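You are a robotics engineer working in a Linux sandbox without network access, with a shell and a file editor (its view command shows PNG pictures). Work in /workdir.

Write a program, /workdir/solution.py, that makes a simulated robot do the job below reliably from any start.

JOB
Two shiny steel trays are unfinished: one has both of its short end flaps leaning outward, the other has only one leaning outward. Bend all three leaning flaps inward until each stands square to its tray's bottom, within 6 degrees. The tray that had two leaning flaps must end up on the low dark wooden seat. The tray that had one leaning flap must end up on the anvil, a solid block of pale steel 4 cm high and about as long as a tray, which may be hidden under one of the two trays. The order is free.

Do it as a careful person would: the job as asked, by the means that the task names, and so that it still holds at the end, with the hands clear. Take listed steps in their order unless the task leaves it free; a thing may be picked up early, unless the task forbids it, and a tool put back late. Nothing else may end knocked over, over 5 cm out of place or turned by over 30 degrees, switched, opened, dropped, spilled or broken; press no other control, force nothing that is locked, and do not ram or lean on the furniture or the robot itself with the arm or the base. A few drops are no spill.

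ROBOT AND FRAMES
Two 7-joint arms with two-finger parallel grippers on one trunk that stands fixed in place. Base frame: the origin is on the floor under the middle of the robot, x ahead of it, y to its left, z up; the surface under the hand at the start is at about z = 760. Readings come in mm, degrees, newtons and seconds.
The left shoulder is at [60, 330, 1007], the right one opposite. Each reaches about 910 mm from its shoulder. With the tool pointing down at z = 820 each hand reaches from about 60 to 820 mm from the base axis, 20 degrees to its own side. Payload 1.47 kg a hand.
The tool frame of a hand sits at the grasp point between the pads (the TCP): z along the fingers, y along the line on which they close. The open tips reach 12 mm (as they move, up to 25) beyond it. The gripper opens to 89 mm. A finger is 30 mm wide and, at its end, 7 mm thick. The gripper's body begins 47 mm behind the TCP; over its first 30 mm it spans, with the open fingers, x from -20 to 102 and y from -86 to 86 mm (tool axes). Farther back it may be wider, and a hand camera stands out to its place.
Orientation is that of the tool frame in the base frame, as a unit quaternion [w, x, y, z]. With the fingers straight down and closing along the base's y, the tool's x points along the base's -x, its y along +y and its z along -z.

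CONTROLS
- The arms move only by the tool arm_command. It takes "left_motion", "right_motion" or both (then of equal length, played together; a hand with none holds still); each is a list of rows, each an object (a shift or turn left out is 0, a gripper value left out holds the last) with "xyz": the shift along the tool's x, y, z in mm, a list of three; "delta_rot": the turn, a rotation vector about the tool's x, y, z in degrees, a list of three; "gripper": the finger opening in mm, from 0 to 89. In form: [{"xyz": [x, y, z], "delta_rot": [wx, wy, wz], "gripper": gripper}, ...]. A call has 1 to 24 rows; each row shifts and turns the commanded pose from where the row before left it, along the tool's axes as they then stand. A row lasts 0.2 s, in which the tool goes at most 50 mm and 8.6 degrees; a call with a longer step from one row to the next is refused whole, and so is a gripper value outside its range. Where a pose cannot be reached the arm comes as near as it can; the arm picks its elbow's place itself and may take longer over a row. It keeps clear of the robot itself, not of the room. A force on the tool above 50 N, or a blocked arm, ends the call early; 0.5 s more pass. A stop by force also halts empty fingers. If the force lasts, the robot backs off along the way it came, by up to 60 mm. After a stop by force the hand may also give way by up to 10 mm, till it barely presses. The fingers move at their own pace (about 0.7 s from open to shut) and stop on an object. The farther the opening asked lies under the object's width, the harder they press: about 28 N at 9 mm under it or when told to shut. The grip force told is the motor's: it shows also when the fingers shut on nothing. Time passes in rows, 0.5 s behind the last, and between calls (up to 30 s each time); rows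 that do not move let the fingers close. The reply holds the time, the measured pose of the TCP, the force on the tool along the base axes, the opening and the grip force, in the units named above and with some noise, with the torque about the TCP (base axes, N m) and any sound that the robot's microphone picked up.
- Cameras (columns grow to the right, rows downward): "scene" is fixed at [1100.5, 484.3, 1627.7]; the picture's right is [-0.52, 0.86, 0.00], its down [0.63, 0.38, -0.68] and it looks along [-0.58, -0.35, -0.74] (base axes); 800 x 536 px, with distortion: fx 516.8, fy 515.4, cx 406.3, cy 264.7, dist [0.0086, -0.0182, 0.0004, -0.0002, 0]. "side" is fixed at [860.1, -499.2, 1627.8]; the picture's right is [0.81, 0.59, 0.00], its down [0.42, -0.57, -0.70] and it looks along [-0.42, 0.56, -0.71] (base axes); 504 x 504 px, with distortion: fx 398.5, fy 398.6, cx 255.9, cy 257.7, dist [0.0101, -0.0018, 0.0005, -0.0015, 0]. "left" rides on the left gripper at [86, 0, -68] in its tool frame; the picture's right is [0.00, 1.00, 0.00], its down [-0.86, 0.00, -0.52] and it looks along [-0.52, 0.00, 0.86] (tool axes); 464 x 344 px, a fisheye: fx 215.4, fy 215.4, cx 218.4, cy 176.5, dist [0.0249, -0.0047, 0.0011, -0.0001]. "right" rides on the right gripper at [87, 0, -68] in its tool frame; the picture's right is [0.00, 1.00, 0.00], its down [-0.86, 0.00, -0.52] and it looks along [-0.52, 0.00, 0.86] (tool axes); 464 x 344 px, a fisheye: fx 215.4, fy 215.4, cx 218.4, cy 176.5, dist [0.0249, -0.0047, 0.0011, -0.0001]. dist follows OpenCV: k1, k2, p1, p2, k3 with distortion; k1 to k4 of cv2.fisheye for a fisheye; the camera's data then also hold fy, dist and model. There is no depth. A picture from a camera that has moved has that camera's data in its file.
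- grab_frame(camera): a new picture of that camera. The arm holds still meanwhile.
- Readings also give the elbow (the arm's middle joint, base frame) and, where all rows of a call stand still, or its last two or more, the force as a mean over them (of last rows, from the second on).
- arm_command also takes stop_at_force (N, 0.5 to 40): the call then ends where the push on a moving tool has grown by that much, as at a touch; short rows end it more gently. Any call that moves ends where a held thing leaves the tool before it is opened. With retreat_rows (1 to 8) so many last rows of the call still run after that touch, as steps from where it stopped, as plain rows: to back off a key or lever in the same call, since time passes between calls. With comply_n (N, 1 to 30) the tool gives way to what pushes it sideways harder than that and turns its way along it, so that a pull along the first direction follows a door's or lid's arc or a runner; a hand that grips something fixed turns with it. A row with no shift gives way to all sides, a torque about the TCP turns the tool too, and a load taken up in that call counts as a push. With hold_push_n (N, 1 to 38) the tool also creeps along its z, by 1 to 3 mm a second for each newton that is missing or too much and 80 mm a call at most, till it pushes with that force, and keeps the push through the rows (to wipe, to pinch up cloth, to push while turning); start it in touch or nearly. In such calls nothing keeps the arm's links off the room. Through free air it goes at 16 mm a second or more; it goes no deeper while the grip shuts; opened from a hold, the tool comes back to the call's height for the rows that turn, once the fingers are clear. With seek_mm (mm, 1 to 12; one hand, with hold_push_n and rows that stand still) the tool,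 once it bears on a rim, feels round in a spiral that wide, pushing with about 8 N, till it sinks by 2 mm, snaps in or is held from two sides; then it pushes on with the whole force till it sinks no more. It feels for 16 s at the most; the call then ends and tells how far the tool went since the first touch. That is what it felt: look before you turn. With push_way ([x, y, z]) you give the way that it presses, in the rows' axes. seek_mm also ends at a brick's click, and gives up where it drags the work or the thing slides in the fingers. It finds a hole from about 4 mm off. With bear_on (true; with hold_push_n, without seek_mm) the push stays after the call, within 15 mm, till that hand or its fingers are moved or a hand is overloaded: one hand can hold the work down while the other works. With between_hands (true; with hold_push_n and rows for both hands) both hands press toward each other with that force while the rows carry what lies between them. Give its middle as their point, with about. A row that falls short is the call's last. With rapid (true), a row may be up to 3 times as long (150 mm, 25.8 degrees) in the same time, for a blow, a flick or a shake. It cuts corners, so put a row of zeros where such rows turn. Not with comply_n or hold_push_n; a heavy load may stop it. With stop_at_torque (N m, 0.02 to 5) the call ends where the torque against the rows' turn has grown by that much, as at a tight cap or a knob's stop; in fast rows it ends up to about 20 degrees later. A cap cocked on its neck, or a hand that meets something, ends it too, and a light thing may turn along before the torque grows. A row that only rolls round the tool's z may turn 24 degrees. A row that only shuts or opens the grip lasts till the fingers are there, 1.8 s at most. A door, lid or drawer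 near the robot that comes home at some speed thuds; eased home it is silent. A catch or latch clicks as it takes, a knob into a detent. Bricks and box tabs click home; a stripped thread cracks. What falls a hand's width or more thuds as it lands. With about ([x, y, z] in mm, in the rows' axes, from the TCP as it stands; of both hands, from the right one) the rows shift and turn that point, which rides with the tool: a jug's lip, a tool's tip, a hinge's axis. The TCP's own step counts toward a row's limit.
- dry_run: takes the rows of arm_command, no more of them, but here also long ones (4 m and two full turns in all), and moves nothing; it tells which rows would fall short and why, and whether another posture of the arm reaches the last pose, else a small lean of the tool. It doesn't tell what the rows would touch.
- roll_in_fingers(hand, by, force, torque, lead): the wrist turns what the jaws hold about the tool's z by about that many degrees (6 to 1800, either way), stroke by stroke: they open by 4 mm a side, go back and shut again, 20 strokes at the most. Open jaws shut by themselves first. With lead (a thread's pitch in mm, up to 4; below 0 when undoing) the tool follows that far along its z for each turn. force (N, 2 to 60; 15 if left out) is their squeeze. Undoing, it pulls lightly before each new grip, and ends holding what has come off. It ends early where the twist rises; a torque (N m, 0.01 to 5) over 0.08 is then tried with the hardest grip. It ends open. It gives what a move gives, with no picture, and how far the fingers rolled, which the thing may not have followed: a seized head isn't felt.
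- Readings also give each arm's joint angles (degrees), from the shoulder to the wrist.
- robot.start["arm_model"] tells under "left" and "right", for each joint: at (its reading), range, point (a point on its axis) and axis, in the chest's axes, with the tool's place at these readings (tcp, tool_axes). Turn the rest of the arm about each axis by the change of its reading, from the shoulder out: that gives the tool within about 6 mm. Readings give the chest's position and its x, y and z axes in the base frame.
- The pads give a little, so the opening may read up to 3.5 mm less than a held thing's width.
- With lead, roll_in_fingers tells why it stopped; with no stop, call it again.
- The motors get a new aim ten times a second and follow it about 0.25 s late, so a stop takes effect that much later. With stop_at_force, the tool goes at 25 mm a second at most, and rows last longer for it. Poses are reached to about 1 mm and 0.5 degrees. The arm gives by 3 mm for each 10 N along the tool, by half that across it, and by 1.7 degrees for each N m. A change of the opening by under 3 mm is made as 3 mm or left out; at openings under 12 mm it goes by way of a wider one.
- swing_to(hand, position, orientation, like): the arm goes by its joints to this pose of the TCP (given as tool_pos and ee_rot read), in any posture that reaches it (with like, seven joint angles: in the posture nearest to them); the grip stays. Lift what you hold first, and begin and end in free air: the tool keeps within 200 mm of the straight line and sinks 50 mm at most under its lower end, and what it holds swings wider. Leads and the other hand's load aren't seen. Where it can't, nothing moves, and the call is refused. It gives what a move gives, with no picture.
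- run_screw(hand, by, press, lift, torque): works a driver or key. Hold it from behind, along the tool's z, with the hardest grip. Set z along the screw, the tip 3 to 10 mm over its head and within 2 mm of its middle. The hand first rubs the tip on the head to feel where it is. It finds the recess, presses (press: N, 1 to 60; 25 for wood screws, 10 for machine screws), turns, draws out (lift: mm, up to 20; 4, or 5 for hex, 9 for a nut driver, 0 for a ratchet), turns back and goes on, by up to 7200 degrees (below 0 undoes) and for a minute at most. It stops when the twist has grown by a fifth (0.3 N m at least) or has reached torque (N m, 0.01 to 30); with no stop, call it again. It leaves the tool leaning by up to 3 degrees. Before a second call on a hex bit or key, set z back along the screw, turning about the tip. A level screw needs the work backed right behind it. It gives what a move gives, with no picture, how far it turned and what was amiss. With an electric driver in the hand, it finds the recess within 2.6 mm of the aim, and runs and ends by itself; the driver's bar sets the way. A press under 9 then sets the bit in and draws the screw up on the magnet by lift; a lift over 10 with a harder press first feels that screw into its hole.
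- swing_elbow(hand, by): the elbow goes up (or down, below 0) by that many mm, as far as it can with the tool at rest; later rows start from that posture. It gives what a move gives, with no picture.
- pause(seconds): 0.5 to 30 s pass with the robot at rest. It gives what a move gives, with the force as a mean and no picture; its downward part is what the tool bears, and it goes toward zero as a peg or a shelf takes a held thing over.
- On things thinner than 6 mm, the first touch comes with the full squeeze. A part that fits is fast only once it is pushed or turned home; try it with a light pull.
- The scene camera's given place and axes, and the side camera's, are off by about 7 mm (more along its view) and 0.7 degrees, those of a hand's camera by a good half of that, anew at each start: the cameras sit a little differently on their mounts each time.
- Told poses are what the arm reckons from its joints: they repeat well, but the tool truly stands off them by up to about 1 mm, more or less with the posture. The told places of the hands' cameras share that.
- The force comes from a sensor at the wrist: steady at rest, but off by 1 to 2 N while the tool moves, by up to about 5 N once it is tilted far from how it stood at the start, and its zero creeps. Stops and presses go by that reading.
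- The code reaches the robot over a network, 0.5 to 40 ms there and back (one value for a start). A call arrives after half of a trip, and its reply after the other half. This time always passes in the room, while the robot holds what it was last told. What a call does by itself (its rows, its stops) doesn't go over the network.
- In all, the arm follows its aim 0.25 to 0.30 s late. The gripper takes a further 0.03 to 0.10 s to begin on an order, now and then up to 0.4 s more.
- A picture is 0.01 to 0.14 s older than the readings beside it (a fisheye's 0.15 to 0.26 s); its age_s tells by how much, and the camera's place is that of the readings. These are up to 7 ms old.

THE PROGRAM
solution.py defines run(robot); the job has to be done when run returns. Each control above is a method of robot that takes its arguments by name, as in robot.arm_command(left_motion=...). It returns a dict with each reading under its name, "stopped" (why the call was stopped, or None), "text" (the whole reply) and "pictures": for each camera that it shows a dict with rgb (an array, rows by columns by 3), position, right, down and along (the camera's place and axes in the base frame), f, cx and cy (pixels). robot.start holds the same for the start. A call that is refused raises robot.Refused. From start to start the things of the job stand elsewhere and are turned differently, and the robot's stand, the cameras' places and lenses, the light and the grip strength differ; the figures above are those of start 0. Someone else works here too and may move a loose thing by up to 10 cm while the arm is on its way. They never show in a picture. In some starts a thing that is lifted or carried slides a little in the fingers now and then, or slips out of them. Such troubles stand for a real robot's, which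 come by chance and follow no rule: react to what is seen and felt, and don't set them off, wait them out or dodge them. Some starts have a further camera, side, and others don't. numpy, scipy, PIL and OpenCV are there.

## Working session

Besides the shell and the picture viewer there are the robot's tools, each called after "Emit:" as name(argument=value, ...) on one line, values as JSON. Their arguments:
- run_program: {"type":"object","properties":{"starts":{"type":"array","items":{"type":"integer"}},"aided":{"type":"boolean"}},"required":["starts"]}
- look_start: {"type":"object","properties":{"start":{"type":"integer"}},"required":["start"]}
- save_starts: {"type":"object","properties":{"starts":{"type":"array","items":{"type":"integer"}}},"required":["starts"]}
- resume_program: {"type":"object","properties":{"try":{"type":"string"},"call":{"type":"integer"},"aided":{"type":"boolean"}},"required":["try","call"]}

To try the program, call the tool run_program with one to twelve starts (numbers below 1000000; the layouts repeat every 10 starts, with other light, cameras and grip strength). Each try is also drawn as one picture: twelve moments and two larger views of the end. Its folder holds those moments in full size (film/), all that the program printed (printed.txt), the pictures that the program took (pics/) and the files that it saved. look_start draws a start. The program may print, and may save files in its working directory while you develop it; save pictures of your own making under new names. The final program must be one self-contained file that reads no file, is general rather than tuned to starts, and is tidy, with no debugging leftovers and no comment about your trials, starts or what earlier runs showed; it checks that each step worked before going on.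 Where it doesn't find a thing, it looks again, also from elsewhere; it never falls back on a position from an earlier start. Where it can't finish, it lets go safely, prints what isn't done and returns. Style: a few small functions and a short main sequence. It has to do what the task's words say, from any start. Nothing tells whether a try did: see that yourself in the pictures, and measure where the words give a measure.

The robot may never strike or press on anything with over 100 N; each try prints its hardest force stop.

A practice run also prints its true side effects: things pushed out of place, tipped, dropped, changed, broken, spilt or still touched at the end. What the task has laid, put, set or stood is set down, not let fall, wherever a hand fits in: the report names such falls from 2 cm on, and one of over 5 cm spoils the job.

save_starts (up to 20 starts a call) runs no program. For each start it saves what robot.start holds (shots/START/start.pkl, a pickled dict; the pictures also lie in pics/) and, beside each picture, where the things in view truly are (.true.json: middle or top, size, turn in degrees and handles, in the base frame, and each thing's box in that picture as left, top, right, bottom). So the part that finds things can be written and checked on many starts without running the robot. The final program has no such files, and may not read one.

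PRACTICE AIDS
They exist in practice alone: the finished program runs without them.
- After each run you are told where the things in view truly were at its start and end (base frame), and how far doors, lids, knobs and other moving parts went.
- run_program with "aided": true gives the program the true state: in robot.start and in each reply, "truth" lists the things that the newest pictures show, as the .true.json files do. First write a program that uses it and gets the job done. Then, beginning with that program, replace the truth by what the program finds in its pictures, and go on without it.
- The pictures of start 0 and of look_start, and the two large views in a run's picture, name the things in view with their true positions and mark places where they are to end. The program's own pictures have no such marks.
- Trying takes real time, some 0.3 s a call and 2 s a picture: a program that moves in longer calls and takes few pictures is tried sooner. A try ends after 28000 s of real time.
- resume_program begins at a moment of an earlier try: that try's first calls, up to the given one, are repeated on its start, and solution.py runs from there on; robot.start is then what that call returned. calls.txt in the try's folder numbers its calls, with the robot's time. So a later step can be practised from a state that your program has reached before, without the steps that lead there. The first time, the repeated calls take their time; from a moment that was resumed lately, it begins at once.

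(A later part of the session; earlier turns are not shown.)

View /tmp/h.png

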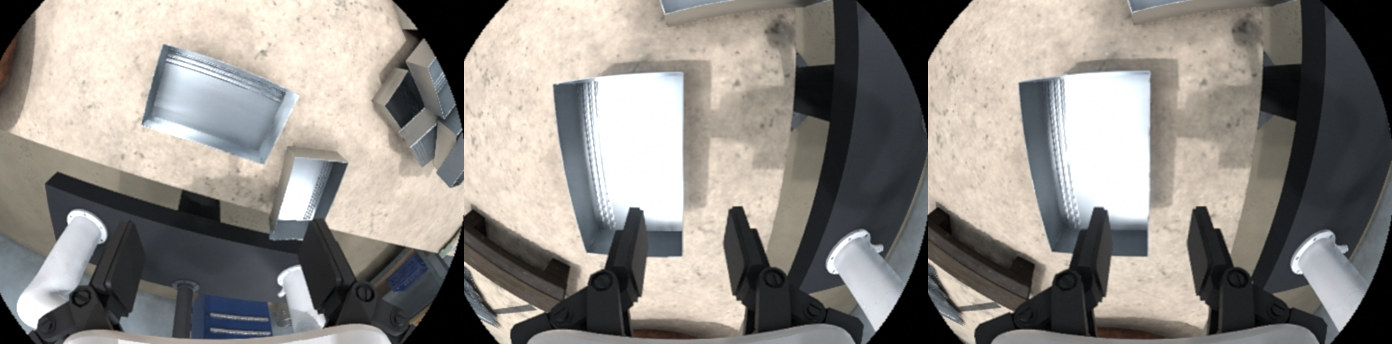

